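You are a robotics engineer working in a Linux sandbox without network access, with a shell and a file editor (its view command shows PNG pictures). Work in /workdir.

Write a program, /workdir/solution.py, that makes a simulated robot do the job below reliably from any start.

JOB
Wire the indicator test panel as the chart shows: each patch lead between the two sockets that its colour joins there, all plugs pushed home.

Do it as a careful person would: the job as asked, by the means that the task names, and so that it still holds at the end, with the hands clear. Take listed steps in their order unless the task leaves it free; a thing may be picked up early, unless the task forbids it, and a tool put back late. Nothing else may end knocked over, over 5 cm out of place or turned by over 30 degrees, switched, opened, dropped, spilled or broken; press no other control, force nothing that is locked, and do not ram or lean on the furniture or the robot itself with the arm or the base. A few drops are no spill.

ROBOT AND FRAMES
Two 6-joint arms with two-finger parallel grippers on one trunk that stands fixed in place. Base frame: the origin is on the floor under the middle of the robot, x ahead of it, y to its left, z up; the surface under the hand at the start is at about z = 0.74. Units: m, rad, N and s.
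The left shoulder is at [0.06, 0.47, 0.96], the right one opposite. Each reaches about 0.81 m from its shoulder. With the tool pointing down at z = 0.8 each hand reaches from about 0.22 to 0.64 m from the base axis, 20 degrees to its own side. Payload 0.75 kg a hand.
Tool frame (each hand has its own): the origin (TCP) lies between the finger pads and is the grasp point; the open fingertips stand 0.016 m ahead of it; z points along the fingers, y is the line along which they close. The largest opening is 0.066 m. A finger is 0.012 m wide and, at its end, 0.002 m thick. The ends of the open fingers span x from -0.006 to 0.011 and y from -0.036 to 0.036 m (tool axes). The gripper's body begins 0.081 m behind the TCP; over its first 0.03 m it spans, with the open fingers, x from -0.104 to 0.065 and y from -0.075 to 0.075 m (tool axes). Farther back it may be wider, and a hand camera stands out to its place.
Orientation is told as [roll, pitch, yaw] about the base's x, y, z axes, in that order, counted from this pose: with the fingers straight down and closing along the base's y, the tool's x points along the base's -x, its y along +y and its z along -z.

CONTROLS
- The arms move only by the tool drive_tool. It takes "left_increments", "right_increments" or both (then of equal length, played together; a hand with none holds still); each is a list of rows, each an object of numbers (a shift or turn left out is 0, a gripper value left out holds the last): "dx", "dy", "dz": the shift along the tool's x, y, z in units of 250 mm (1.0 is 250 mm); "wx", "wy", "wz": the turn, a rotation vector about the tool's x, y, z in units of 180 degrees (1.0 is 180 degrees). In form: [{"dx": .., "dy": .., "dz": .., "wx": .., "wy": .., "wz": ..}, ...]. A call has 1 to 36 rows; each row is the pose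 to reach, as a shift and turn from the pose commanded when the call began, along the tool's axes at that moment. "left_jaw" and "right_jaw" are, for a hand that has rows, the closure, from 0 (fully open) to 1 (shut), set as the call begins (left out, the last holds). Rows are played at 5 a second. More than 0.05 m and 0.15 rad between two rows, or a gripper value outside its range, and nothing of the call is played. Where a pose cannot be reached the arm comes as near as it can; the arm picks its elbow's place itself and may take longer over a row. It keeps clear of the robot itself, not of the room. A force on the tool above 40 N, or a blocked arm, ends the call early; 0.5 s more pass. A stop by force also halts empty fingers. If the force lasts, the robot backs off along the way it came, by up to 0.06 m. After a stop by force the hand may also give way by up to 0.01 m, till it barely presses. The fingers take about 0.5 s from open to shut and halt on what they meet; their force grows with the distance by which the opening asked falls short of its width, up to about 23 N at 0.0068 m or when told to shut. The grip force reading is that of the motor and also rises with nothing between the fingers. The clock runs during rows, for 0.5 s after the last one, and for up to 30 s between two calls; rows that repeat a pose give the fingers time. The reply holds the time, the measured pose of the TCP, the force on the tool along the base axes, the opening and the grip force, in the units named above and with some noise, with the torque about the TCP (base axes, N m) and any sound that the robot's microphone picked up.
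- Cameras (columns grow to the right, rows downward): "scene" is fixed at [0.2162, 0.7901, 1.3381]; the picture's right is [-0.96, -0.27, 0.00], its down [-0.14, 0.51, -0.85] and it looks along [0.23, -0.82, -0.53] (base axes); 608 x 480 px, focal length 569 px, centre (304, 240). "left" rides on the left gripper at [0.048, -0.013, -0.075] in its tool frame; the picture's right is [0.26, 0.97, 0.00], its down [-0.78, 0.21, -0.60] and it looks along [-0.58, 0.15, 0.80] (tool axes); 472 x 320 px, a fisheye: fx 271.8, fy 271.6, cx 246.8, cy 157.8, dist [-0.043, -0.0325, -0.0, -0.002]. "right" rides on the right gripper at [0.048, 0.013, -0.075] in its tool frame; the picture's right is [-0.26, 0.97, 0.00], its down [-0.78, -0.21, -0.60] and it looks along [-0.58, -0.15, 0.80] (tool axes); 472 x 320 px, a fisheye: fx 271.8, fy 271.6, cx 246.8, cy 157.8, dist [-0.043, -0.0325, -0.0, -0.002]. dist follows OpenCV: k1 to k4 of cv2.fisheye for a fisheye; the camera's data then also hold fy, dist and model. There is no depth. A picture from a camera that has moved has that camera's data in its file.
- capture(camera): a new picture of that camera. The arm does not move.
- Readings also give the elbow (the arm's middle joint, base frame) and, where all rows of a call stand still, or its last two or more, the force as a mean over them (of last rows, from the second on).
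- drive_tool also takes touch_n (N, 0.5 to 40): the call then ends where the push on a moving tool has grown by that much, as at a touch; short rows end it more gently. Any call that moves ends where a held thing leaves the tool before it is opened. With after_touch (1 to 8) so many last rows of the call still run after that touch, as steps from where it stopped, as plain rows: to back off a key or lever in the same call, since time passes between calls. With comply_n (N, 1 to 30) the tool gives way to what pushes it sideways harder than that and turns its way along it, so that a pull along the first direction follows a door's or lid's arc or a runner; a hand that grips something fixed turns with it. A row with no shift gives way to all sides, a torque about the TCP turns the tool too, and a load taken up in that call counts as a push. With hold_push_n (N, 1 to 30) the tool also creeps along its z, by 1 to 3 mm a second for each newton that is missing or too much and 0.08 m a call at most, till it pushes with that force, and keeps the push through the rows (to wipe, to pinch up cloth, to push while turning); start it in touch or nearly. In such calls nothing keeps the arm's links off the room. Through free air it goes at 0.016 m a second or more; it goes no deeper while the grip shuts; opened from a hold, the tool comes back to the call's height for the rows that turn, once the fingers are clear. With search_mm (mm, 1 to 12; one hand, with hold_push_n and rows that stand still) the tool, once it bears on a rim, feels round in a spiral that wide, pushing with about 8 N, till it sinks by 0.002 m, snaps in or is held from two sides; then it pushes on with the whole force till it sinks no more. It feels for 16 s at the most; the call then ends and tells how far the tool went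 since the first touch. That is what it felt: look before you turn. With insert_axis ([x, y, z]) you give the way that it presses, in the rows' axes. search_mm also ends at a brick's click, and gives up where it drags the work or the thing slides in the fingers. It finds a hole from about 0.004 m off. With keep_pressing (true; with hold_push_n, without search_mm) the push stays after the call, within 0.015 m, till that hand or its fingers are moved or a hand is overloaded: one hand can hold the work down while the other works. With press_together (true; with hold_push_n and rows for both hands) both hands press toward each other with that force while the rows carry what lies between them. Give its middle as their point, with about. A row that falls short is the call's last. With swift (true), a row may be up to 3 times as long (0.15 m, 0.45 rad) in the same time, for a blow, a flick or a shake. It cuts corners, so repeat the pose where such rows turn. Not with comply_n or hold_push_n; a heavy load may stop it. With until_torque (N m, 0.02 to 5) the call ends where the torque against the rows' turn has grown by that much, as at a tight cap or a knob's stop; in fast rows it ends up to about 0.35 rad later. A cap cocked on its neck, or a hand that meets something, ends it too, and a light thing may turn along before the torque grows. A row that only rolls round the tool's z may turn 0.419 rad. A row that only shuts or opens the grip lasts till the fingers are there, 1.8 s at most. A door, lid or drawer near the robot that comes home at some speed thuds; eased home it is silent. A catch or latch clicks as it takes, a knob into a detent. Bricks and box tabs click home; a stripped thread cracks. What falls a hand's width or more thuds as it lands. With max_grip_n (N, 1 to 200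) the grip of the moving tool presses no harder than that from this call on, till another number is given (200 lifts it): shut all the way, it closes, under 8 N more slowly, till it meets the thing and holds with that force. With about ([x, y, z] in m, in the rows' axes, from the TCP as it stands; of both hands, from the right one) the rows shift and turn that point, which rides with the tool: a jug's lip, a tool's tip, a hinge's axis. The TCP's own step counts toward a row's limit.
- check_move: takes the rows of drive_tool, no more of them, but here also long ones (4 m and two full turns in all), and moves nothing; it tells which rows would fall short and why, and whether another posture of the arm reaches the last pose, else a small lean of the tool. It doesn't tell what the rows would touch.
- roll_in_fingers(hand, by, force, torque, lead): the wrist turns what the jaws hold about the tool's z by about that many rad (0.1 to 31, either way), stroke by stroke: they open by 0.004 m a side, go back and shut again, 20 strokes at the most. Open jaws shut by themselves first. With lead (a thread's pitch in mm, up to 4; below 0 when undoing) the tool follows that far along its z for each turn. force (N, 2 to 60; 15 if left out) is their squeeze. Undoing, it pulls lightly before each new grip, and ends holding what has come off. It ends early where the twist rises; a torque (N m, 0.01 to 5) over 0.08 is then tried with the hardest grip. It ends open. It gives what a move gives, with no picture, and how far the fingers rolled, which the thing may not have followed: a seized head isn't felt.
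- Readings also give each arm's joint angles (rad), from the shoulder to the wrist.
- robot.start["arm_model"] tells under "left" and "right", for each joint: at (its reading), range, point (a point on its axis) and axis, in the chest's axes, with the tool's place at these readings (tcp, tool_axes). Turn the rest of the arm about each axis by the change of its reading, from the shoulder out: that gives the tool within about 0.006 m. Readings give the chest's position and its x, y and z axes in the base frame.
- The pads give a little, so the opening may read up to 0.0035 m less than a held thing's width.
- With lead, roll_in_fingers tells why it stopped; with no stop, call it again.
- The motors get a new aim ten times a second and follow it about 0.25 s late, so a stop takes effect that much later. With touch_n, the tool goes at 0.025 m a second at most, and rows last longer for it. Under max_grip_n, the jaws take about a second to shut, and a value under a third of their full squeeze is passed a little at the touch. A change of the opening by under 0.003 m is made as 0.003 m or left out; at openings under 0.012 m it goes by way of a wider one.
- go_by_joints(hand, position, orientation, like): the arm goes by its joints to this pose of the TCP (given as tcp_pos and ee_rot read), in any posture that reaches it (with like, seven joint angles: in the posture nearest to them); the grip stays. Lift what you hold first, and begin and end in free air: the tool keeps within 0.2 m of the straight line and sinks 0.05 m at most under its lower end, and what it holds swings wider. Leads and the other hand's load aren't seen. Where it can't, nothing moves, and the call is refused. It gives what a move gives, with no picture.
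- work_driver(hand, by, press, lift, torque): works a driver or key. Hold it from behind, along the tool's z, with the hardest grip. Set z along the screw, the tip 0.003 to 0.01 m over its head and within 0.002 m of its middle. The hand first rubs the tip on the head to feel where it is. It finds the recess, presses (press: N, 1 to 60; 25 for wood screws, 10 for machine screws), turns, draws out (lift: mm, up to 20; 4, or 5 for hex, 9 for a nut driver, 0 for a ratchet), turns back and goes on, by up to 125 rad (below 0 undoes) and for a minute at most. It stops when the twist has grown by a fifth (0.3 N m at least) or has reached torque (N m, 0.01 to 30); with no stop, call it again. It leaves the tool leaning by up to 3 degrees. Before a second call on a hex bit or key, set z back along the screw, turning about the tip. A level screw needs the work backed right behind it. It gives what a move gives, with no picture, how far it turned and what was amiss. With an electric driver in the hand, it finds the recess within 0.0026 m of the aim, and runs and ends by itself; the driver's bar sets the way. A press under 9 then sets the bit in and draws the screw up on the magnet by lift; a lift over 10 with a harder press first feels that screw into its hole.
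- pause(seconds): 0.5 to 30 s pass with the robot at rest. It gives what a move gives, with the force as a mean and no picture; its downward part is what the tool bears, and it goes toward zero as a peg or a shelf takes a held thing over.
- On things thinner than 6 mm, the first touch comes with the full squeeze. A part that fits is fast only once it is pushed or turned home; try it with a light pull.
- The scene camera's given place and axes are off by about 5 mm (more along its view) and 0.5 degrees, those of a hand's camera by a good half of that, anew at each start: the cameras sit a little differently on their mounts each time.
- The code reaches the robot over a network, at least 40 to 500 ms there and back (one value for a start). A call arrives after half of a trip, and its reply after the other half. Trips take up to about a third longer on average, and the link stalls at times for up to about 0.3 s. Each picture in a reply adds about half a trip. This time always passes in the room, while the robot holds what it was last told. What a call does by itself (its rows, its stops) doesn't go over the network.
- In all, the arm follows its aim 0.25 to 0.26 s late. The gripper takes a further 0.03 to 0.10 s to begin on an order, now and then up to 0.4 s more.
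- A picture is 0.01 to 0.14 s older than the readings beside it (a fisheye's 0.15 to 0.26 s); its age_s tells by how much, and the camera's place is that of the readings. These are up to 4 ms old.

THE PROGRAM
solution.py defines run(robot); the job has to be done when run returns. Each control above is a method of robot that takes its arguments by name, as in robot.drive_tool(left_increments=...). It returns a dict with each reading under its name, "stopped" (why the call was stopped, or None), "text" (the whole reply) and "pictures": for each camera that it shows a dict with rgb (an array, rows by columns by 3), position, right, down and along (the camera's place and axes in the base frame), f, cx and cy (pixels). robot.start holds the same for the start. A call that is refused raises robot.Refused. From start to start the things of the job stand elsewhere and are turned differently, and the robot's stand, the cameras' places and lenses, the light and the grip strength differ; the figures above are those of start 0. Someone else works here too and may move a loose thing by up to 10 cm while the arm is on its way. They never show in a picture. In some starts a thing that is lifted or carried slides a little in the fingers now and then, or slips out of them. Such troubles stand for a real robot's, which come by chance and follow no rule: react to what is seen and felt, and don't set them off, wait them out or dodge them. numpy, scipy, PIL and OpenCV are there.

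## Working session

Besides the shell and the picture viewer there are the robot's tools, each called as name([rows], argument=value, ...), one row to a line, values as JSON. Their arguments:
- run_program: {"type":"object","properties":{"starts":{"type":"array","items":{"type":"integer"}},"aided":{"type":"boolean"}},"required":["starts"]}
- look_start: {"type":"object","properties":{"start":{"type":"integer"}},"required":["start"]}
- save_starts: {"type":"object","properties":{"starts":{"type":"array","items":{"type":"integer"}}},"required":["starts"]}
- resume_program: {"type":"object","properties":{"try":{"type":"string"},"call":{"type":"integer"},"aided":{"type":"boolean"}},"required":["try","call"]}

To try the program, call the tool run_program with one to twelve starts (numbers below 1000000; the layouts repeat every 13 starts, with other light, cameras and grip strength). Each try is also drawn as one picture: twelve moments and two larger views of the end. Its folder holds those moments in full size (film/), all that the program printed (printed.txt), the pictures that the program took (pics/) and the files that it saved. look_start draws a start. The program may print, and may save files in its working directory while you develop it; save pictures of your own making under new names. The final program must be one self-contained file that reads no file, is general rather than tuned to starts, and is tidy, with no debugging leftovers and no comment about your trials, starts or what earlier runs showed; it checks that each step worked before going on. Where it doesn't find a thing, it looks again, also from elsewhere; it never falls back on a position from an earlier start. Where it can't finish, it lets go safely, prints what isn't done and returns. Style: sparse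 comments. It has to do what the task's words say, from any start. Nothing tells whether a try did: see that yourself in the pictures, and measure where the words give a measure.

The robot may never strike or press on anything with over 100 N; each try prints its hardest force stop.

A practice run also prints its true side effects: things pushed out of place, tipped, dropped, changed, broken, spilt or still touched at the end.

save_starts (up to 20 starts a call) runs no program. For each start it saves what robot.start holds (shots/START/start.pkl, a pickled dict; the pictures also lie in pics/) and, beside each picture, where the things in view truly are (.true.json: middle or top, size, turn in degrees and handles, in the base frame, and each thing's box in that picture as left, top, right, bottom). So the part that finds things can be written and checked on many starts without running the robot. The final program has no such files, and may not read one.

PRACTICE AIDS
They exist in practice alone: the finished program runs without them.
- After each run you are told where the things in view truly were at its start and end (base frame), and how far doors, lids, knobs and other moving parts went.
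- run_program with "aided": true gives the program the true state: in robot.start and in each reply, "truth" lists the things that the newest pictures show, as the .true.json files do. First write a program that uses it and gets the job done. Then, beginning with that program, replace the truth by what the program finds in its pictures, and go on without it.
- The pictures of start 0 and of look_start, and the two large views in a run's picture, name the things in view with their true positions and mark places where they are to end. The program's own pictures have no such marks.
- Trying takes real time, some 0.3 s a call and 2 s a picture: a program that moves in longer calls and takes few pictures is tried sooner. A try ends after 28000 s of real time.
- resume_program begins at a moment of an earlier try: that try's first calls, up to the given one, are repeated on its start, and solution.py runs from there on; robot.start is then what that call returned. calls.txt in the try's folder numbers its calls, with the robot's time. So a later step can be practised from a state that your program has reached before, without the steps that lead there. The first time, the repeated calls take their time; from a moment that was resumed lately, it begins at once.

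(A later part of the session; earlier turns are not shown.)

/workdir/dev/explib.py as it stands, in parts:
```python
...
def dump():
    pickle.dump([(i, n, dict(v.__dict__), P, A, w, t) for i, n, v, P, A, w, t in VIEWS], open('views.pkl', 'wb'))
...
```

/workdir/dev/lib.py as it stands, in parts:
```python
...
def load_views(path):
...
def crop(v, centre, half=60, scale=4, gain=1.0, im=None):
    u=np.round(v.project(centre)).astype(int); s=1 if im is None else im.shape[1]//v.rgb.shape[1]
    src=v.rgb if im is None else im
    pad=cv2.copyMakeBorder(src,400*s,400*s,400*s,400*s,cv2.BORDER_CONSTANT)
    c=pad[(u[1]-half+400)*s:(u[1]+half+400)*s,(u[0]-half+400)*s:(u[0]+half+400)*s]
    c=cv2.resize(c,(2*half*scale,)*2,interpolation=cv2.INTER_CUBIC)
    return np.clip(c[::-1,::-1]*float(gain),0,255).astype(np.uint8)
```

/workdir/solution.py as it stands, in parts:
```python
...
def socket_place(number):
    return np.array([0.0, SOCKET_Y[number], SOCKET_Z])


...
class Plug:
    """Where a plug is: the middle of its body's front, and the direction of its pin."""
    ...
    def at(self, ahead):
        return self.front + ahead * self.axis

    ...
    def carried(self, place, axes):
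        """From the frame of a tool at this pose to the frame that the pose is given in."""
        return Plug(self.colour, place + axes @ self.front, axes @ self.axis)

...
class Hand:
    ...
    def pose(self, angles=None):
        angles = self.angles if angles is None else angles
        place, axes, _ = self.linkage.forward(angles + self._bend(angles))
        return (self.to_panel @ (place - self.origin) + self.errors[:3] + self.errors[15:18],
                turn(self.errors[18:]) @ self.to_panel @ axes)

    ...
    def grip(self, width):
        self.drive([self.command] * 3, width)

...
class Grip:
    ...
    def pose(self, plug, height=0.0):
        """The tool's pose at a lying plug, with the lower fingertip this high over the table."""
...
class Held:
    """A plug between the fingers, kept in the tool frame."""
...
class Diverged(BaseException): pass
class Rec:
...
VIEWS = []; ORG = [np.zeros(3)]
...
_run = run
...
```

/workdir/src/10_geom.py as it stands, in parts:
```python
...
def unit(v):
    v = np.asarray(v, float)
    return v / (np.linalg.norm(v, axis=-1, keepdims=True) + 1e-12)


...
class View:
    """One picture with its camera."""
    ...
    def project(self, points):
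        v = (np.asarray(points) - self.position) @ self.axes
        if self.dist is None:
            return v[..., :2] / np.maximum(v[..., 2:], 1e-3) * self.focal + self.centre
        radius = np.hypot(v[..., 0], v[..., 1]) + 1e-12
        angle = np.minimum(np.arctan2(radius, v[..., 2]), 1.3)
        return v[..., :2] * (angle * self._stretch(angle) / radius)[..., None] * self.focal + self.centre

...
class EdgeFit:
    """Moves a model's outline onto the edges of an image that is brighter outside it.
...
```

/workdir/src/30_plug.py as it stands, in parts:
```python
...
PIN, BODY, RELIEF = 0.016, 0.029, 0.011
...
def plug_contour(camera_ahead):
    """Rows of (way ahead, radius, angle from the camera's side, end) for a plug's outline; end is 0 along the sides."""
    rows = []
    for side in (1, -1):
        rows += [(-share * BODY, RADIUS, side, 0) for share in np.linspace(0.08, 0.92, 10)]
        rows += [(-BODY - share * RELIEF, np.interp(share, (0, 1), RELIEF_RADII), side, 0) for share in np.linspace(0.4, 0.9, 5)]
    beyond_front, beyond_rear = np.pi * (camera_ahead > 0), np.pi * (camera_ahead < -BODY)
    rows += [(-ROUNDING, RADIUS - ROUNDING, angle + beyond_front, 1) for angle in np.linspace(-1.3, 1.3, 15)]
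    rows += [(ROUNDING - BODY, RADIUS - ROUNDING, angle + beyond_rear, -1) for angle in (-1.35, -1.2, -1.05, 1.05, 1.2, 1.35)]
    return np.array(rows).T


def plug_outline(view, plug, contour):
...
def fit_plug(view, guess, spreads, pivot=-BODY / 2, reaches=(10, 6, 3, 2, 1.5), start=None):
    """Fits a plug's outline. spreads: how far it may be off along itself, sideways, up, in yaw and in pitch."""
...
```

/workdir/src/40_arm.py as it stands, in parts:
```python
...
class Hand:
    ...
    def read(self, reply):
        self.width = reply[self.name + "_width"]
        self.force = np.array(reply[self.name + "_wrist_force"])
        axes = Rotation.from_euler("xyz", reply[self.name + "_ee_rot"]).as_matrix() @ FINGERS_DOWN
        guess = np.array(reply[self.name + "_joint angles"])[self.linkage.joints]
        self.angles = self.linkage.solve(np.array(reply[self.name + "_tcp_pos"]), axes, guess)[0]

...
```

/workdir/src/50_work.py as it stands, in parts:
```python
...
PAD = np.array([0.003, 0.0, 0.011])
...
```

```bash
cd /workdir; grep -E "MOVE|feed|held|MISHAP|TEXT|socket" runs/011_start17/dbg.txt | awk -F'[][]' '$2<600' | cut -c1-190 | head -150
```

```text
[35] MOVE left red [-106.   108.1] > 2 [-14.5 106.5] tilt/lean [15. -0. -0.] 0.013 False
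[47]   held tip [-79.   96.2  50.2] mid [-104.3  108.2   49.9] yp [-25.3   0.6] x [ 0.1 -0.2 -0.3] 1.0 30 0.5 TRUE [-100.8   98.8   50. ] -25 90
[49]   held tip [-68.7 105.2  62.6] mid [-96.7 105.4  62.2] yp [-0.3  0.8] x [ 0.1 -0.2 -0.3] 1.0 31 0.6 TRUE [-92.8  96.8  62. ] 0 91
[51]   held tip [-29.5 106.2  39.9] mid [-57.5 106.2  39.9] yp [0. 0.] x [ 0.1 -0.2 -0.3] 0.97 29 0.6 TRUE [-53.8  97.8  39. ] 0 89
[53]   held tip [-19.5 105.2  39.8] mid [-47.5 105.1  39.9] yp [ 0.1 -0.2] x [ 0.1 -0.2 -0.3] 1.0 31 0.6 TRUE [-43.8  96.8  39. ] 0 89
[55]   held tip [ -9.2 106.3  41. ] mid [-37.2 106.2  41. ] yp [0.2 0.1] x [ 0.1 -0.2 -0.3] 1.0 31 0.7 TRUE [-33.8  97.8  40. ] 0 89
[57]   held tip [ -4.  105.7  40.1] mid [-32.  105.6  40.1] yp [0.1 0.1] x [ 0.1 -0.2 -0.3] 1.0 31 0.6 TRUE [-27.8  97.8  39. ] 0 89
[59]   held tip [ -1.8 105.9  40.7] mid [-29.8 105.8  40.7] yp [0.1 0.1] x [ 0.1 -0.2 -0.3] 1.0 31 0.7 TRUE [-25.8  97.8  40. ] 0 89
[60]   feed 0.0 depth -0.1296 off [-0.3 -0.1] TRUE [-23.8  97.8  39. ] 0 89
[61]   feed 2.5 depth 0.0095 off [-0.4 -0.3] TRUE [-23.8  97.8  39. ] 0 89
[62]   feed 5.0 depth 0.1871 off [-0.4 -0.4] TRUE [-23.8  97.8  39. ] 0 89
[63]   feed 7.5 depth 0.4835 off [-0.5 -0.4] TRUE [-23.8  97.8  40. ] 0 89
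[64]   feed 10.0 depth 0.8773 off [-0.4 -0.1] TRUE [-23.8  97.8  40. ] 0 90
[66]   held tip [  0.5 106.1  41.2] mid [-27.5 105.9  41. ] yp [0.4 0.3] x [ 0.  -0.2 -0.2] 1.0 30 0.7 TRUE [-23.8  97.8  40. ] 1 90
[68]   held tip [-29.3 106.8  40.2] mid [-57.3 106.9  40. ] yp [-0.1  0.4] x [ 0.  -0.2 -0.2] 0.97 29 0.8 TRUE [-52.8  98.8  39. ] 0 90
[70]   held tip [-17.5 105.8  40.1] mid [-45.5 105.9  40.3] yp [-0.2 -0.4] x [ 0.  -0.2 -0.2] 1.0 30 0.7 TRUE [-41.8  97.8  40. ] 0 89
[72]   held tip [ -8.7 106.6  39.6] mid [-36.7 106.7  39.8] yp [-0.1 -0.3] x [ 0.  -0.2 -0.2] 0.97 29 0.7 TRUE [-32.8  98.8  39. ] 0 89
[74]   held tip [ -3.5 105.8  40.4] mid [-31.5 105.9  40.5] yp [-0.1 -0.2] x [ 0.  -0.2 -0.2] 1.0 30 0.7 TRUE [-27.8  97.8  40. ] 0 89
[76]   held tip [ -2.  106.2  40.6] mid [-30.  106.3  40.8] yp [-0.1 -0.3] x [ 0.  -0.2 -0.2] 1.0 30 0.7 TRUE [-25.8  97.8  40. ] 0 89
[77]   feed 0.0 depth -0.6734 off [-0.9 -0.3] TRUE [-24.8  97.8  39. ] 0 89
[78]   feed 2.5 depth -0.6397 off [-0.9 -0.4] TRUE [-24.8  97.8  39. ] 0 89
[79]   feed 5.0 depth -0.2978 off [-0.7 -0.3] TRUE [-24.8  97.8  39. ] 0 89
[80]   feed 7.5 depth 0.3175 off [-0.6 -0. ] TRUE [-23.8  97.8  40. ] 0 89
[81]   feed 7.5 depth 3.0018 off [0.1 0.9] TRUE [-20.8  97.8  40. ] 0 90
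[82]   feed 7.5 depth 6.3895 off [0. 1.] TRUE [-17.8  97.8  40. ] 0 90
[83]   feed 7.5 depth 8.6812 off [0.1 1.1] TRUE [-15.8  97.8  40. ] 0 90
[84]   feed 7.5 depth 9.7992 off [0.  0.8] TRUE [-14.8  97.8  40. ] 0 89
[85]   feed 10.0 depth 9.9966 off [0.  0.8] TRUE [-13.8  97.8  40. ] 0 89
[86]   feed 12.5 depth 10.9763 off [0.2 0.7] TRUE [-12.8  97.8  40. ] 0 89
[87]   feed 15.0 depth 11.4391 off [0.2 0.6] TRUE [-12.8  97.8  40. ] 0 89
[89]   held tip [ 11.  105.9  41.6] mid [-17.  105.6  41.4] yp [0.5 0.5] x [-0.1 -0.3 -0.2] 1.0 30 0.9 TRUE [-12.8  97.8  40. ] 1 90
[91]   socket 2 gap 4.2262 [-0.3  0.3] [0.6 0.3] 0.98 50 TRUE [-12.8  97.8  40. ] 1 90
[111] TEXT ['heard: snap']
[118]   socket 2 gap 0.009 [-0.1  0.3] [-0.1  0.6] 0.9 46 TRUE [-8.8 97.8 40. ] 0 90
[121]   socket 2 gap -0.8468 [-0.2  0.1] [-0.1  0.3] 0.98 50 TRUE [-8.8 97.8 40. ] 0 90
[136] MOVE left black [-131.7  186.4] > None [-115.   80.] tilt/lean [15. -0. -0.] 0.013 False
[148]   held tip [-100.4  177.8   50.5] mid [-127.6  184.4   50.4] yp [-13.7   0.3] x [ 0.1 -0.2 -0.2] 1.0 30 0.5 TRUE [-123.8  175.8   51. ] -14 91
[151]   held tip [-83.6  77.7  32.1] mid [-111.6   77.8   31.7] yp [-0.4  0.9] x [ 0.2 -0.2 -0.3] 1.0 30 0.6 TRUE [-108.8   69.8   32. ] 0 91
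[170] MOVE right green [-118.4  -63.4] > 7 [ -14.5 -251.5] tilt/lean [20. 16.  0.] 0.013 False
[182]   held tip [-92.5 -81.9  43.8] mid [-119.8  -76.    43.5] yp [-12.2   0.5] x [ 0.5 -0.1  0.3] 1.0 31 0.8 TRUE [-116.8  -84.2   44. ] -12 90
[184]   held tip [ -69.4 -249.8   66. ] mid [ -97.4 -249.8   66.2] yp [-0.  -0.4] x [ 0.6 -0.   0.4] 1.0 31 0.7 TRUE [ -93.8 -258.2   66. ] 0 90
[186]   held tip [ -29.2 -251.4   41. ] mid [ -57.2 -251.4   40.1] yp [-0.2  2. ] x [ 0.5 -0.1  0.4] 1.0 31 0.8 TRUE [ -53.8 -260.2   40. ] 0 92
[188]   held tip [ -16.1 -251.2   40.9] mid [ -44.1 -251.4   40.9] yp [0.5 0.1] x [ 0.5 -0.1  0.4] 1.0 31 0.8 TRUE [ -40.8 -260.2   40. ] 1 90
[190]   held tip [  -9.5 -250.7   40.1] mid [ -37.5 -250.8   40.1] yp [0.1 0. ] x [ 0.5 -0.   0.5] 1.0 31 0.8 TRUE [ -33.8 -259.2   40. ] 0 90
[192]   held tip [  -4.2 -251.7   40.2] mid [ -32.2 -251.8   40.3] yp [ 0.1 -0.2] x [ 0.4 -0.1  0.5] 1.0 31 0.8 TRUE [ -28.8 -260.2   40. ] 0 90
[194]   held tip [  -2.4 -251.7   39.9] mid [ -30.4 -251.8   39.9] yp [0.1 0.1] x [ 0.4 -0.1  0.5] 1.0 31 0.8 TRUE [ -26.8 -260.2   39. ] 0 90
[195]   feed 0.0 depth -0.3529 off [-0.1 -0.4] TRUE [ -24.8 -260.2   39. ] 0 89
[196]   feed 2.5 depth 0.3429 off [-0.2 -0.6] TRUE [ -24.8 -260.2   39. ] 0 89
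[197]   feed 2.5 depth 2.8263 off [0.2 0.6] TRUE [ -21.8 -260.2   40. ] 0 90
[198]   feed 2.5 depth 4.1025 off [0.1 0.6] TRUE [ -20.8 -259.2   40. ] 0 89
[199]   feed 5.0 depth 4.5735 off [0.  0.6] TRUE [ -19.8 -259.2   40. ] 0 89
[200]   feed 7.5 depth 5.0747 off [0.1 0.5] TRUE [ -19.8 -259.2   40. ] 0 89
[201]   feed 7.5 depth 6.2191 off [0.3 0.9] TRUE [ -17.8 -260.2   40. ] 0 90
[202]   feed 7.5 depth 7.8462 off [0.3 0.8] TRUE [ -16.8 -259.2   40. ] 0 90
[203]   feed 7.5 depth 9.1544 off [0.  0.6] TRUE [ -15.8 -259.2   40. ] 0 90
[204]   feed 10.0 depth 9.7216 off [0.  0.5] TRUE [ -14.8 -259.2   40. ] 0 90
[205]   feed 12.5 depth 10.0777 off [0.1 0.5] TRUE [ -14.8 -259.2   40. ] 0 90
[206]   feed 15.0 depth 10.5887 off [0.4 0.5] TRUE [ -13.8 -259.2   40. ] 0 90
[208]   held tip [  10.7 -250.9   41.2] mid [ -17.3 -250.7   40.7] yp [-0.4  1. ] x [0.4 0.  0.5] 1.0 31 1.0 TRUE [ -13.8 -259.2   40. ] -1 90
[210]   socket 7 gap 4.8341 [0.4 0.3] [-0.5  0.7] 1.0 51 TRUE [ -13.8 -259.2   40. ] -1 90
[241]   socket 7 gap 3.9852 [0.3 0.2] [-1.   0.8] 0.96 49 TRUE [ -12.8 -259.2   40. ] -1 91
[244]   socket 7 gap 3.7221 [0.2 0. ] [-0.6  0.3] 1.0 51 TRUE [ -12.8 -259.2   40. ] -1 91
[259] MOVE left yellow [-106.7 -136.5] > 4 [-14.5 -38.5] tilt/lean [25. -0. -0.] 0.013 False
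[271]   held tip [ -80.3 -146.1   47.9] mid [-107.1 -137.9   47.5] yp [-17.1   0.9] x [-0.  -0.2 -0. ] 1.0 30 0.5 TRUE [-103.8 -146.2   48. ] -17 90
[273]   held tip [-69.  -40.7  65.4] mid [-97.  -40.6  64.7] yp [-0.1  1.4] x [-0.  -0.2 -0.1] 0.9 26 0.4 TRUE [-91.8 -49.2  65. ] 0 91
[275]   held tip [-30.  -36.7  40. ] mid [-58.  -36.7  39.8] yp [0.  0.4] x [ 0.1 -0.1 -0.1] 0.97 29 0.5 TRUE [-53.8 -45.2  40. ] 0 89
[277]   held tip [-17.1 -38.2  38.9] mid [-45.  -38.1  39.1] yp [-0.2 -0.5] x [ 0.1 -0.2 -0.2] 0.97 28 0.5 TRUE [-40.8 -46.2  39. ] 0 89
[279]   held tip [ -9.7 -37.7  39.5] mid [-37.7 -37.7  39.6] yp [-0.1 -0.2] x [ 0.1 -0.2 -0.1] 1.0 29 0.5 TRUE [-33.8 -46.2  39. ] 0 89
[281]   held tip [ -3.7 -37.4  40.4] mid [-31.7 -37.5  40.5] yp [ 0.2 -0.2] x [ 0.2 -0.1 -0.2] 1.0 30 0.5 TRUE [-27.8 -46.2  40. ] 0 88
[283]   held tip [ -0.9 -38.5  40.9] mid [-28.9 -38.4  40.9] yp [-0.2 -0. ] x [ 0.3 -0.1 -0.3] 1.0 29 0.7 TRUE [-24.8 -46.2  41. ] 0 89
[284]   feed 2.5 depth -0.0771 off [-0.6 -0. ] TRUE [-23.8 -47.2  40. ] 0 88
[285]   feed 5.0 depth 0.0818 off [-0.6 -0. ] TRUE [-23.8 -47.2  40. ] 0 88
[286]   feed 7.5 depth 0.1486 off [-0.6 -0.1] TRUE [-23.8 -48.2  41. ] 0 88
[287]   feed 10.0 depth 0.2465 off [-0.7 -0.2] TRUE [-23.8 -48.2  40. ] 1 88
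[289]   held tip [  0.1 -39.5  40.7] mid [-27.9 -39.8  40.6] yp [0.7 0.3] x [ 0.2 -0.1 -0.3] 1.0 30 0.9 TRUE [-23.8 -48.2  40. ] 1 89
[291]   held tip [-28.7 -39.5  42.9] mid [-56.7 -39.5  42.9] yp [-0.  -0.1] x [ 0.  -0.2 -0.2] 0.93 28 0.7 TRUE [-52.8 -48.2  43. ] 0 89
[293]   held tip [-17.2 -39.   40.2] mid [-45.2 -38.8  40.2] yp [-0.3 -0.2] x [ 0.1 -0.2 -0.3] 0.97 28 0.8 TRUE [-40.8 -47.2  40. ] 0 89
[295]   held tip [ -9.5 -39.6  40.8] mid [-37.5 -39.5  40.5] yp [-0.2  0.5] x [ 0.1 -0.2 -0.2] 0.97 29 0.8 TRUE [-33.8 -48.2  40. ] 0 89
[297]   held tip [ -3.8 -40.2  40.7] mid [-31.8 -40.1  40.5] yp [-0.3  0.6] x [ 0.1 -0.2 -0.2] 1.0 30 0.9 TRUE [-27.8 -48.2  40. ] 0 89
[299]   held tip [ -2.1 -38.9  40.8] mid [-30.1 -38.8  40.6] yp [-0.1  0.4] x [ 0.1 -0.1 -0.2] 1.0 30 0.8 TRUE [-25.8 -47.2  40. ] 0 89
[300]   feed 0.0 depth 0.2584 off [-0.  0.] TRUE [-23.8 -46.2  40. ] 0 89
[301]   feed 2.5 depth 0.5591 off [-0.2  0. ] TRUE [-23.8 -47.2  40. ] 0 89
[302]   feed 5.0 depth 0.5979 off [-0.2  0. ] TRUE [-23.8 -47.2  41. ] 0 88
[303]   feed 7.5 depth 0.771 off [ 0. -0.] TRUE [-23.8 -47.2  41. ] 1 88
[304]   feed 7.5 depth 4.6965 off [0.2 0.6] TRUE [-18.8 -47.2  41. ] 0 88
[305]   feed 7.5 depth 8.3956 off [0.4 0.5] TRUE [-15.8 -46.2  41. ] 0 89
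[306]   feed 10.0 depth 9.1677 off [0.4 0.4] TRUE [-14.8 -47.2  41. ] 0 88
[307]   feed 12.5 depth 10.0773 off [0.3 0.2] TRUE [-13.8 -47.2  41. ] 0 88
[308]   feed 12.5 depth 13.1644 off [-0.1  0.1] TRUE [-10.8 -47.2  40. ] 0 90
[310]   held tip [ 13.1 -38.7  40.6] mid [-14.9 -38.8  40.7] yp [ 0.  -0.3] x [-0.1 -0.2 -0.3] 0.93 28 0.8 TRUE [-10.8 -47.2  40. ] 0 89
[312]   socket 4 gap 2.4073 [-0.   0.2] [0.3 0. ] 0.9 46 TRUE [-10.8 -47.2  40. ] 0 90
[340] TEXT ['heard: snap']
[342] TEXT ['stops so far: 1, the hardest at 40 N']
[342] MISHAP the left arm stopped: stopped in row 3 (left hand): the force on the tool passed its limit at 40 N (the readings are from after the stop); the commanded pose is now the measured
[343] TEXT ['stops so far: 1, the hardest at 40 N']
[344] TEXT ['stops so far: 1, the hardest at 40 N']
[345] TEXT ['stops so far: 1, the hardest at 40 N']
[346]   socket 4 gap -1.6902 [-0.1  0.1] [0.4 0.3] 0.88 45 TRUE [ -8.8 -47.2  40. ] 1 90
[347] TEXT ['stops so far: 1, the hardest at 40 N']
[348] TEXT ['stops so far: 1, the hardest at 40 N']
[350] TEXT ['stops so far: 1, the hardest at 40 N']
[352] TEXT ['stops so far: 1, the hardest at 40 N']
[354] TEXT ['stops so far: 1, the hardest at 40 N']
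[356] TEXT ['stops so far: 1, the hardest at 40 N']
[357] TEXT ['stops so far: 1, the hardest at 40 N']
[359] TEXT ['stops so far: 1, the hardest at 40 N']
[361] TEXT ['stops so far: 1, the hardest at 40 N']
[361] MOVE left black [-102.5  232.4] > None [-205.  -60.] tilt/lean [15. -0. -0.] 0.013 False
[362] TEXT ['stops so far: 1, the hardest at 40 N']
[364] TEXT ['stops so far: 1, the hardest at 40 N']
[366] TEXT ['stops so far: 1, the hardest at 40 N']
[368] TEXT ['stops so far: 1, the hardest at 40 N']
[369] TEXT ['stops so far: 1, the hardest at 40 N']
[371] TEXT ['stops so far: 1, the hardest at 40 N']
[372] TEXT ['stops so far: 1, the hardest at 40 N']
[373]   held tip [-69.6 237.5  50.5] mid [-97.1 232.2  50.2] yp [10.9  0.7] x [ 0.2 -0.2 -0.2] 1.0 30 0.4 TRUE [-93.8 223.8  50. ] 11 91
[374] TEXT ['stops so far: 1, the hardest at 40 N']
[375] TEXT ['stops so far: 1, the hardest at 40 N']
[376]   held tip [-172.2  -60.7   31.2] mid [-200.2  -60.5   30.7] yp [-0.5  1. ] x [ 0.2 -0.2 -0.3] 1.0 30 0.5 TRUE [-197.8  -69.2   31. ] 0 90
[377] TEXT ['stops so far: 1, the hardest at 40 N']
[378] TEXT ['stops so far: 1, the hardest at 40 N']
[379] TEXT ['stops so far: 1, the hardest at 40 N']
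[380] TEXT ['stops so far: 1, the hardest at 40 N']
[381] TEXT ['stops so far: 1, the hardest at 40 N']
[382] TEXT ['stops so far: 1, the hardest at 40 N']
[384] TEXT ['stops so far: 1, the hardest at 40 N']
[386] TEXT ['stops so far: 1, the hardest at 40 N']
[388] TEXT ['stops so far: 1, the hardest at 40 N']
[390] TEXT ['stops so far: 1, the hardest at 40 N']
[391] TEXT ['stops so far: 1, the hardest at 40 N']
[393] TEXT ['stops so far: 1, the hardest at 40 N']
[395] TEXT ['stops so far: 1, the hardest at 40 N']
[395] MOVE left green [-77.9  16. ] > 5 [ -14.5 -106.5] tilt/lean [ 20.  -0. -20.] 0.013 False
[396] TEXT ['stops so far: 1, the hardest at 40 N']
[398] TEXT ['stops so far: 1, the hardest at 40 N']
[400] TEXT ['stops so far: 1, the hardest at 40 N']
[402] TEXT ['stops so far: 1, the hardest at 40 N']
[403] TEXT ['stops so far: 1, the hardest at 40 N']
[405] TEXT ['stops so far: 1, the hardest at 40 N']
[406] TEXT ['stops so far: 1, the hardest at 40 N']
[407]   held tip [-61.5  42.2  40.7] mid [-80.   21.3  43.3] yp [48.5 -5.3] x [0.3 0.4 1. ] 0.86 25 2.0 TRUE [-77.8  11.8  46. ] 50 80
[408] TEXT ['stops so far: 1, the hardest at 40 N']
[409]   held tip [ -66.8 -104.3   64.9] mid [ -94.7 -103.4   66.4] yp [-2.  -3.1] x [0.6 0.7 0.2] 0.93 27 1.9 TRUE [ -92.8 -112.2   69. ] 2 81
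[410] TEXT ['stops so far: 1, the hardest at 40 N']
[411]   held tip [ -32.2 -107.7   37.6] mid [ -60.2 -107.5   37.5] yp [-0.4  0.2] x [0.6 0.7 0.3] 0.9 26 1.9 TRUE [ -58.8 -116.2   40. ] 2 84
[412] TEXT ['stops so far: 1, the hardest at 40 N']
[413]   held tip [ -17.  -106.7   40.5] mid [ -45.  -106.9   40.3] yp [0.3 0.4] x [0.6 0.7 0.3] 0.9 27 1.9 TRUE [ -43.8 -115.2   43. ] 3 84
[414] TEXT ['stops so far: 1, the hardest at 40 N']
[415]   held tip [  -9.3 -106.    39.8] mid [ -37.3 -106.2   39.8] yp [ 0.4 -0. ] x [0.6 0.7 0.3] 0.9 27 1.9 TRUE [ -35.8 -114.2   42. ] 3 83
[416] TEXT ['stops so far: 1, the hardest at 40 N']
```

```bash
cd /workdir; python3 -c "
import pickle
log=pickle.load(open('runs/012_start17/log.pkl','rb'))
for n,k,r in log[-6:]:
    print(n,[x for x in r.keys() if not x.startswith(('left','right','chest'))])
for n,k,r in log:
    if 'snap' in r.get('text',''): print({a:b for a,b in r.items() if not a.startswith(('left','right','chest','pictures','truth'))})
" | cut -c1-1500; cat runs/012_start17/dbg.txt | cut -c1-200
```

```text
drive_tool ['stopped', 'text', 'time', 'truth', 'pictures']
drive_tool ['stopped', 'text', 'time', 'truth', 'pictures']
drive_tool ['stopped', 'text', 'time', 'heard', 'truth', 'pictures']
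drive_tool ['stopped', 'text', 'time', 'truth', 'pictures']
drive_tool ['stopped', 'text', 'time', 'truth', 'pictures']
capture ['stopped', 'text', 'taken', 'truth', 'pictures']
{'stopped': None, 'text': "time: 137.6\nleft_tcp_pos: [0.5122, 0.2136, 0.7938]\nleft_ee_rot: [-0.067, -0.337, 0.071]\nleft_wrist_force: [-19.5, 6.6, -0.1]\nleft_mean force: [-19.06, 4.08, 0.96]\nleft_ft_torque: [-0.18, -0.1, -0.11]\nleft_width: 0.0073\nleft_finger_force: 7.4\nleft_joint angles: [0.572, 0.625, 0.0, 1.618, -0.258, 0.604, 0.822]\nleft_elbow: [0.248, 0.349, 1.1691]\nright_tcp_pos: [0.2767, -0.3453, 0.9033]\nright_ee_rot: [-0.012, -0.035, 0.127]\nright_wrist_force: [0.2, -0.5, -0.5]\nright_mean force: [0.29, 0.25, -0.41]\nright_ft_torque: [-0.02, -0.03, -0.02]\nright_width: 0.066\nright_finger_force: 0.0\nright_joint angles: [0.543, -0.222, 0.0, 2.365, -0.03, 0.97, 0.429]\nright_elbow: [0.0529, -0.4741, 1.2661]\nleft joints allow a turn about the tool's z of: [3.84, -2.094]\nchest position: [-0.0001, 0.0002, 0.96]\nchest axes: [[1.0, 0.0, 0.0002], [0.0, 1.0, 0.0], [-0.0002, 0.0, 1.0]]\nheard: snap", 'time': 137.6, 'heard': 'snap'}
{'stopped': None, 'text': "time: 321.5\nleft_tcp_pos: [0.2715, 0.3258, 0.9057]\nleft_ee_rot: [-0.059, -0.009, 0.059]\nleft_wrist_force: [1.0, -0.3, 0.2]\nleft_ft_torque: [0.03, 0.02, 0.03]\nleft_width: 0.066\nleft_finger_force: 0.2\nleft_joint angles: [0.565, -0.215, 0.0, 2.351, 0.052, 0.965, 0.595]\nleft_elbow: [0.0552, 0.473, 1.2659]\nright_tcp_pos: [0.5144, -0.1422, 0.7895]\nright_ee_rot: [-0.047, -0.358, 0.141]\nright_wrist_force: [-18.2, -2.0, -0.9]\nright_ft_torque: [-0.22, 0.42, -0.17]\nright_width: 0.0075\nright_finger_force: 4.3\nright_joint angles: [0.707, 0.763, 0.0, 1.368, -0.337, 0.759, 0.789]\nright_elbow: [0.2509, -0.3078, 1.1358]\nright joints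 allow a turn about the tool's z of: [2.269, -3.84]\nchest position: [-0.0003, 0.0002, 0.96]\nchest axes: [[1.0, 0.0, 0.0004], [0.0, 1.0, 0.0001], [-0.0004, -0.0001, 1.0]]\nheard: snap", 'time': 321.5, 'heard': 'snap'}
[218] wiggle 8 [ 5.8 -1.1  2.9] [-14.2  -6.9  -0.5] 0.0075 TRUE [ -13.8 -259.2   40. ] -1 91
[219] wiggle 11 [ 5.  -1.   3.2] [-18.7  -6.7   1.5] 0.0075 TRUE [ -13.8 -259.2   40. ] -1 91
[220] wiggle 14 [ 4.7 -1.   3.2] [-20.2  -4.8   3.6] 0.0075 TRUE [ -12.8 -259.2   40. ] -1 91
[221] wiggle 17 [ 3.6 -1.1  2.7] [-17.1  -3.    1.9] 0.0075 TRUE [ -11.8 -259.2   40. ] -1 90
[222] TEXT ['heard: snap']
[222] wiggle 20 [ 0.5 -0.2  2.3] [-18.2  -2.   -0.9] 0.0075 TRUE [  -8.8 -259.2   40. ] 0 90
[223]   go r [ -36.2 -251.3   47.4] err [-0.4 -0.2 -0.2] [-0.   0.2 -0.2] F [-10.7  -8.6   1.4] w 0.0075
[225]   socket 7 gap -0.3252 [0.1 0.3] [0.2 0.6] 0.96 49 TRUE [  -8.8 -260.2   40. ] 0 90
```

```bash
cd /workdir; cat > dev/u1.py <<'E'
exec(open('/workdir/dev/lib.py').read())
vs={v[0]:v for v in load_views('runs/011_start17/views.pkl')}
ims=[]
for i in (47,57,148,182,271,283,407,415):
    _,n,v,P,A,w,t=vs[i]
    ims.append(crop(v,P+A@PAD,half=75,scale=2))
cv2.imwrite('view/m.png',np.vstack([np.hstack(ims[:4]),np.hstack(ims[4:])])[...,::-1])
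import json
for s in range(13):
    t=json.load(open(glob.glob(f'shots/{s}/pics/*scene.true.json')[0]))
    t=t if isinstance(t,list) else t.get('things',t)
    print(s,[(x['name'],x.get('yaw')) for x in t if 'plug' not in x['name'] and 'lead' not in x['name']])
E
python3 dev/u1.py
```

```text
0 []
1 []
2 []
3 []
4 []
5 []
6 []
7 []
8 []
9 []
10 []
11 []
12 []
```

View /workdir/view/m.png

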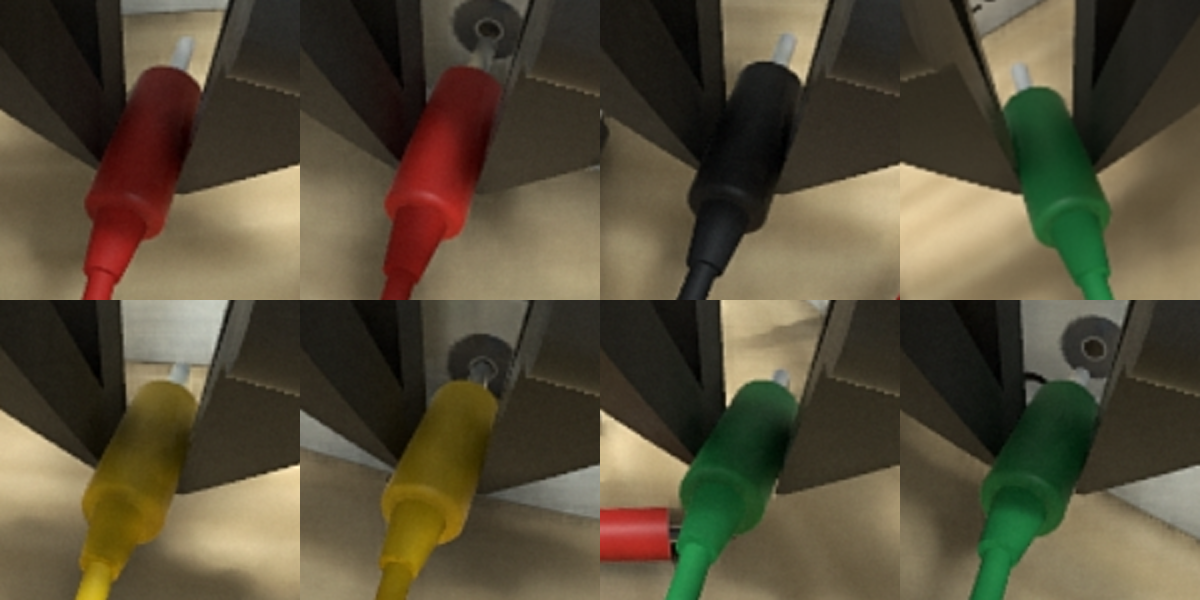

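```bash
cd /workdir; cat > dev/collect.py <<'E'
# collect.py RUN : replays a run offline, collecting the fit inputs (kind, call, view dict, guess, extra, truth)
import sys, pickle, os
run_=sys.argv[1]
src=open(f'/workdir/runs/{run_}/solution.py').read()
os.makedirs('/tmp/rp'+run_,exist_ok=True); os.chdir('/tmp/rp'+run_)
exec(src)
log=pickle.load(open(f'/workdir/runs/{run_}/log.pkl','rb'))
RESUME=(f'/workdir/runs/{run_}/log.pkl',len(log)-1)
class Fake:
    class Refused(Exception): pass
    def __getattr__(s,n): raise Diverged()
OUT=[]
def truth_of(p):
    ts=[t for t in REC.truth or [] if t['name'].endswith(p.colour+' banana plug')]
    t=min(ts,key=lambda t:np.linalg.norm(np.array(t['centre'])-ORG[0]-p.at(-0.012))) if ts else None
    return t and dict(centre=np.array(t['centre'])-ORG[0],yaw=t['yaw']-90,pitch=t['tilt']-90)
_look=Held.look
def look(self,*a,**k):
    e=self.expected
    try: return _look(self,*a,**k)
    finally:
        if VIEWS[-1][0]==len(REC.log)-1:
            g=e.carried(*self.hand.pose()); OUT.append(('held',VIEWS[-1][0],VIEWS[-1][2].__dict__,g.__dict__,dict(back=self.grip.back,pose=self.hand.pose(),id=id(self)),truth_of(g)))
Held.look=look
_refit=refit
def refit(view,plug,*a,**k):
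    OUT.append(('lying',len(REC.log)-1,view.__dict__,plug.__dict__,{},truth_of(plug))); return _refit(view,plug,*a,**k)
_sis=see_in_socket
def see_in_socket(view,colour,socket):
    OUT.append(('socket',len(REC.log)-1,view.__dict__,dict(colour=colour,front=socket_place(socket),axis=X),dict(socket=socket),truth_of(Plug(colour,socket_place(socket),X)))); return _sis(view,colour,socket)
REC=Rec(Fake())
try: _run(REC)
except Diverged: pass
pickle.dump(OUT,open(f'/workdir/runs/{run_}/fits.pkl','wb')); print(run_,len(OUT),len(REC.log),len(log))
E
(OMP_NUM_THREADS=1 python3 dev/collect.py 011_start17 & OMP_NUM_THREADS=1 python3 dev/collect.py 011_start14; wait) 2>&1 | tail
```

```text
Trying again: the left arm stopped: stopped in row 3 (left hand): the force on the tool passed its limit at 40 N (the readings are from after the stop); the commanded pose is now the measured one.
011_start14 104 633 633
Trying again: the left arm stopped: stopped in row 3 (left hand): the force on the tool passed its limit at 40 N (the readings are from after the stop); the commanded pose is now the measured one.
Trying again: the green plug didn't go into FLASHER LOAD.
011_start17 176 940 940
```

```bash
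cd /workdir; cat >> dev/lib.py <<'E'
def load_fits(pattern, kind):
    out=[]
    for f in sorted(glob.glob(f'/workdir/runs/{pattern}/fits.pkl')):
        for k,i,vd,gd,ex,t in pickle.load(open(f,'rb')):
            if k==kind:
                v=View.__new__(View); v.__dict__.update(vd); out.append((f.split('/')[-2][-2:],i,v,Plug(gd['colour'],gd['front'],gd['axis']),ex,t))
    return out
def show_fit(v,fit,half=60,scale=2.5):
    im=cv2.resize(v.rgb,None,fx=4,fy=4,interpolation=cv2.INTER_CUBIC)
    px,nm=plug_outline(v,fit.plug,plug_contour((v.position-fit.plug.front)@fit.plug.axis))
    for p,a,b in zip(px,fit.visible,fit.inliers):
        if a: cv2.circle(im,tuple(np.round(p*4+1.5).astype(int)),2,(255,255,255) if b else (255,0,255),-1)
    u=np.round(v.project(fit.plug.at(-0.017))*4).astype(int); h=half*4
    c=cv2.copyMakeBorder(im,1600,1600,1600,1600,0)[u[1]+1600-h:u[1]+1600+h,u[0]+1600-h:u[0]+1600+h]
    return np.ascontiguousarray(cv2.resize(c,(int(2*half*scale),)*2,interpolation=cv2.INTER_AREA)[::-1,::-1])
def sheet(ims,c=4):
    ims=list(ims)+[0*ims[0]]*(-len(ims)%c); cv2.imwrite('/workdir/view/m.png',np.vstack([np.hstack(ims[i:i+c]) for i in range(0,len(ims),c)])[...,::-1])
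E
sed -i 's/for angle in (-1.35, -1.2, -1.05, 1.05, 1.2, 1.35)\]/for angle in np.outer((1, -1), np.linspace(0.93, 1.33, 5)).ravel()]/' src/30_plug.py
cat > dev/u2.py <<'E'
exec(open('/workdir/dev/lib.py').read())
rows={}; ims=[]
for s,i,v,g,ex,t in load_fits('011*','held'):
    fits=[fit_plug(v,g,(0.004,0.0007,0.002,0.03,0.2),-ex['back'],start=[a,0,0,0,p,0]) for a in (0,) for p in (-0.25,0,0.25)]
    b=max(fits,key=lambda f:f.inliers.sum()-0.1*f.surprise**2)
    n=fit_plug(v,g,(0.001,0.0007,0.001,0.02,0.06),-ex['back'])
    pit=lambda f: np.degrees(np.arcsin(f.plug.axis[2]))-t['pitch']
    rows.setdefault((s,g.colour,ex['id']),[]).append((i,pit(n),pit(b),n.inliers.sum(),b.inliers.sum(),b.visible.sum(),np.degrees(np.sqrt(b.cov[4,4]))))
    if s=='17' and i in (47,57,148,182,271,283,407,415): ims.append(show_fit(v,b))
for k,r in rows.items():
    r=np.array(r); print(k[:2],int(r[0,0]),len(r),'narrow',r[:,1].mean().round(1),r[:,1].std().round(1),'wide',r[:,2].mean().round(1),r[:,2].std().round(1),r[:,3:].mean(0))
sheet(ims)
E
python3 dev/u2.py
```

```text
('14', 'black') 47 2 narrow 0.4 0.7 wide 0.8 1.1 [34.  34.  34.   1.7]
('14', 'black') 81 2 narrow 0.1 0.1 wide 0.9 0.2 [34.  34.  34.   1.8]
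('14', 'black') 115 2 narrow 0.2 0.3 wide 0.7 0.5 [33.5 34.  34.   1.7]
('14', 'black') 149 2 narrow -0.4 0.1 wide 0.5 0.1 [33.  34.  34.   1.7]
('14', 'yellow') 183 2 narrow 1.5 0.0 wide 2.1 0.1 [33.5 33.5 34.   1.8]
('14', 'green') 217 2 narrow 0.7 0.1 wide 1.3 0.1 [33.5 33.5 34.   1.7]
('14', 'black') 251 2 narrow 0.3 0.3 wide 1.0 0.6 [32.5 33.5 34.   1.6]
('14', 'black') 285 2 narrow -0.2 0.0 wide 1.0 0.3 [34.  34.  34.   1.6]
('14', 'black') 319 2 narrow 0.4 0.3 wide 1.0 0.7 [34.5 35.  35.   1.4]
('14', 'black') 353 2 narrow -0.0 0.0 wide 0.7 0.0 [33.5 33.5 34.   1.8]
('14', 'black') 387 2 narrow 0.1 0.2 wide 0.7 0.5 [33.5 34.  34.   1.6]
('14', 'black') 421 2 narrow -0.4 0.0 wide 0.5 0.1 [33.5 34.  34.   1.8]
('14', 'red') 455 8 narrow 1.0 0.6 wide 1.4 0.7 [35.9 35.9 36.   1.4]
('14', 'black') 542 2 narrow -0.4 0.4 wide 0.3 0.8 [33.  33.  33.   1.9]
('14', 'black') 576 2 narrow 0.5 0.0 wide 1.1 0.3 [34.  34.5 34.5  1.5]
('14', 'black') 610 2 narrow 0.6 0.2 wide 1.0 0.3 [34.  34.  34.   1.5]
('17', 'red') 47 14 narrow 0.9 0.3 wide 1.6 0.4 [34.2 34.2 34.5  1.8]
('17', 'black') 148 2 narrow -0.3 0.3 wide 0.2 0.5 [33.5 33.5 34.   1.8]
('17', 'green') 182 8 narrow 0.2 0.4 wide 0.7 0.5 [35.  35.  35.   1.5]
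('17', 'yellow') 271 14 narrow 1.2 0.4 wide 1.8 0.6 [32.6 33.1 33.9  1.4]
('17', 'black') 373 2 narrow 0.6 0.6 wide 1.2 0.9 [34.  34.  34.   1.8]
('17', 'green') 407 26 narrow 6.5 0.6 wide 5.7 0.9 [31.2 31.3 33.8  2.2]
('17', 'red') 509 8 narrow 0.5 0.4 wide 0.8 0.4 [33.8 34.  34.4  1.8]
('17', 'black') 594 8 narrow 0.5 0.4 wide 0.9 1.5 [30.9 31.9 34.6  1.8]
('17', 'black') 679 2 narrow -1.7 2.4 wide 0.6 0.1 [33.  35.  35.   1.9]
('17', 'black') 713 2 narrow 3.9 0.0 wide 1.9 0.8 [31.5 32.  34.   1.3]
('17', 'black') 747 2 narrow 4.6 0.1 wide 3.1 0.2 [31.  32.  32.   1.9]
('17', 'black') 781 2 narrow 3.4 0.3 wide 1.9 0.1 [29.5 30.5 31.5  1.8]
('17', 'black') 815 2 narrow 3.0 0.4 wide 1.7 0.5 [31.5 31.5 32.   1.6]
('17', 'black') 849 2 narrow 4.6 0.4 wide 2.2 0.1 [33.  34.  34.   1.4]
('17', 'black') 883 2 narrow 3.5 0.1 wide 1.3 0.1 [33.  34.  34.   1.3]
('17', 'black') 917 2 narrow 2.8 0.0 wide 1.4 0.2 [33.5 34.  34.   1.4]
```

View /workdir/view/m.png

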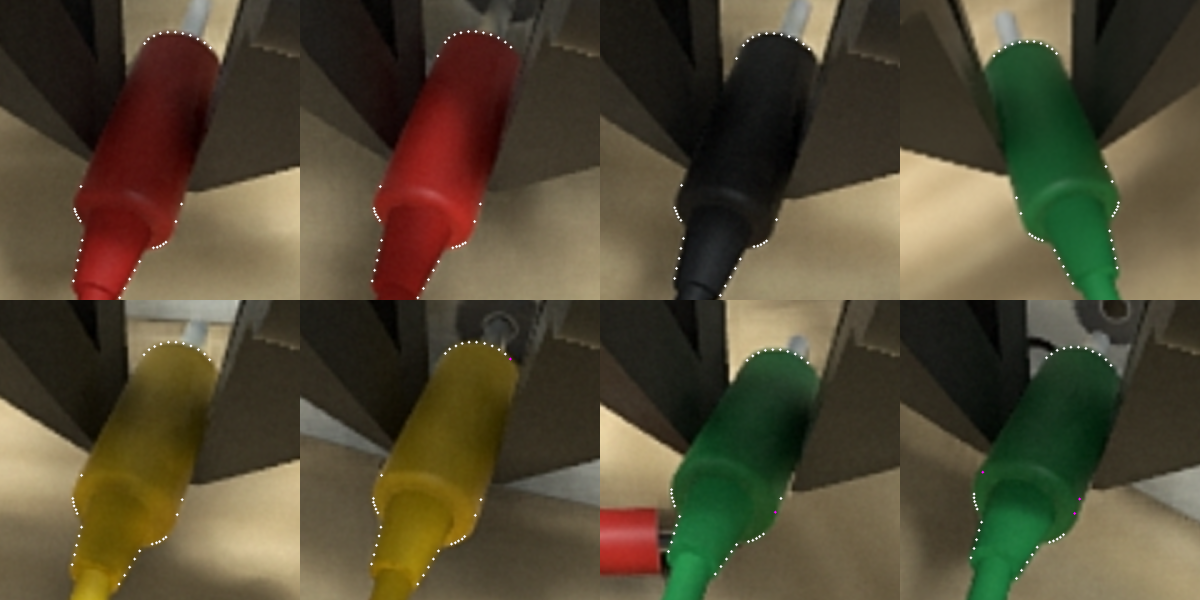

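```bash
cd /workdir; cat > dev/u3.py <<'E'
exec(open('/workdir/dev/lib.py').read())
PIN_CONTOUR=None
def pin_contour(L,R):
    return np.array([(L, R, np.pi + a, 1) for a in np.linspace(-0.9, 0.9, 7)]).T
def fit2(view, guess, spreads, pivot, L, R):
    side = unit(np.cross(Z, guess.axis)); frame = np.column_stack([guess.axis, side, np.cross(guess.axis, side)])
    def moved(x):
        axis = unit(frame @ [1, x[3], x[4]])
        return Plug(guess.colour, guess.at(pivot) + frame @ x[:3] - pivot * axis, axis)
    b=max([fit_plug(view,guess,spreads,pivot,start=[0,0,0,0,p,0]) for p in (-0.25,0,0.25)],key=lambda f:f.inliers.sum()-0.1*f.surprise**2)
    r,g,bl=np.moveaxis(view.rgb.astype(np.float32)+10,-1,0)
    im=100*(r-bl)/(r+bl)
    c=pin_contour(L,R)
    f=EdgeFit(view,im,lambda x: plug_outline(view,moved(x),c),b.x,b.cov*4,(6,3,2,1.5),1.5)
    f.plug=moved(f.x); f.im=im; f.c=c
    return b,f
rows={}; ims=[]
for s,i,v,g,ex,t in load_fits('011*','held'):
    if ex['pose'][0][0]>-0.075: continue
    b,f=fit2(v,g,(0.004,0.0007,0.002,0.03,0.2),-ex['back'],PIN-0.0003,0.0017)
    pit=lambda f: np.degrees(np.arcsin(f.plug.axis[2]))-t['pitch']
    rows.setdefault((s,g.colour,ex['id']),[]).append((i,'%d: %.1f %.1f (%d/%d)'%(t['pitch'],pit(b),pit(f),f.inliers.sum(),f.visible.sum())))
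    if (s=='17' and i in (47,49,148,182,184,271,273,407,409,713,747,781)):
        im=cv2.resize(np.hstack([v.rgb]),None,fx=8,fy=8,interpolation=cv2.INTER_CUBIC); im2=cv2.resize(np.dstack([np.clip(f.im*7,0,255).astype(np.uint8)]*3),None,fx=8,fy=8,interpolation=cv2.INTER_CUBIC)
        px,_=plug_outline(v,f.plug,f.c); u=np.round(px.mean(0)*8).astype(int)
        for p in px: cv2.circle(im,tuple(np.round(p*8+3.5).astype(int)),1,(255,0,255),-1)
        ims+=[q[u[1]-60:u[1]+140,u[0]-80:u[0]+80][::-1,::-1] for q in (im,im2)]
for k,r in rows.items(): print(k[:2],r[0][0],[x[1] for x in r])
sheet(ims,8)
E
python3 dev/u3.py
```

```text
('14', 'black') 47 ['1: -0.2 -0.2 (0/7)', '0: 1.9 1.9 (0/7)']
('14', 'black') 81 ['0: 0.7 0.7 (0/7)', '0: 1.1 1.1 (0/7)']
('14', 'black') 115 ['1: 0.2 0.2 (0/7)', '0: 1.2 1.2 (0/7)']
('14', 'black') 149 ['0: 0.4 0.4 (0/7)', '0: 0.5 0.5 (0/7)']
('14', 'yellow') 183 ['0: 2.2 6.9 (6/7)', '0: 2.0 6.4 (5/7)']
('14', 'green') 220 ['0: 1.2 1.2 (0/7)']
('14', 'black') 251 ['1: 0.4 0.4 (0/7)', '0: 1.5 1.5 (0/7)']
('14', 'black') 285 ['0: 0.7 0.7 (0/7)', '0: 1.3 1.3 (0/7)']
('14', 'black') 319 ['0: 0.3 0.3 (0/7)', '0: 1.7 1.7 (0/7)']
('14', 'black') 353 ['0: 0.7 0.7 (0/7)', '0: 0.7 0.7 (0/7)']
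('14', 'black') 387 ['0: 0.2 0.2 (0/7)', '0: 1.3 1.3 (0/7)']
('14', 'black') 421 ['0: 0.5 0.5 (0/7)', '0: 0.6 0.6 (0/7)']
('14', 'red') 455 ['0: 0.9 0.9 (0/7)', '1: 0.0 0.0 (0/7)']
('14', 'black') 542 ['1: -0.6 -0.6 (0/7)', '0: 1.1 1.1 (0/7)']
('14', 'black') 576 ['0: 0.8 0.8 (0/7)', '0: 1.4 1.4 (0/7)']
('14', 'black') 610 ['0: 0.7 0.7 (0/7)', '0: 1.3 1.3 (0/7)']
('17', 'red') 47 ['0: 1.3 1.3 (0/7)', '1: 0.5 0.5 (0/7)']
('17', 'black') 148 ['1: -0.3 -0.3 (0/7)', '1: 0.8 0.8 (0/7)']
('17', 'green') 182 ['0: 1.2 1.2 (0/7)', '0: -0.0 -0.0 (0/7)']
('17', 'yellow') 271 ['0: 1.3 1.3 (0/7)', '1: 0.7 0.7 (0/7)']
('17', 'black') 373 ['1: 0.3 0.3 (0/7)', '0: 2.1 2.1 (0/7)']
('17', 'green') 407 ['-10: 1.9 1.9 (0/7)', '-9: 5.2 5.2 (0/7)']
('17', 'red') 509 ['0: 0.6 0.6 (0/7)', '1: 0.1 0.1 (0/7)']
('17', 'black') 594 ['0: 1.6 1.6 (0/7)', '1: 0.8 0.8 (0/7)']
('17', 'black') 679 ['-1: 0.6 0.6 (0/7)', '14: 0.5 5.8 (7/7)']
('17', 'black') 713 ['-10: 1.2 1.2 (0/7)', '-10: 2.7 2.7 (0/7)']
('17', 'black') 747 ['-8: 3.3 8.2 (5/7)', '-8: 2.9 2.9 (0/7)']
('17', 'black') 781 ['-8: 1.8 1.8 (0/7)', '-9: 2.0 2.0 (0/7)']
('17', 'black') 815 ['-7: 2.2 2.2 (0/7)', '-6: 1.2 1.2 (0/7)']
('17', 'black') 849 ['-8: 2.1 2.1 (0/7)', '-6: 2.3 2.3 (0/7)']
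('17', 'black') 883 ['-8: 1.2 1.2 (0/7)', '-7: 1.4 1.4 (0/7)']
('17', 'black') 917 ['-6: 1.2 1.2 (0/7)', '-5: 1.7 1.7 (0/7)']
```

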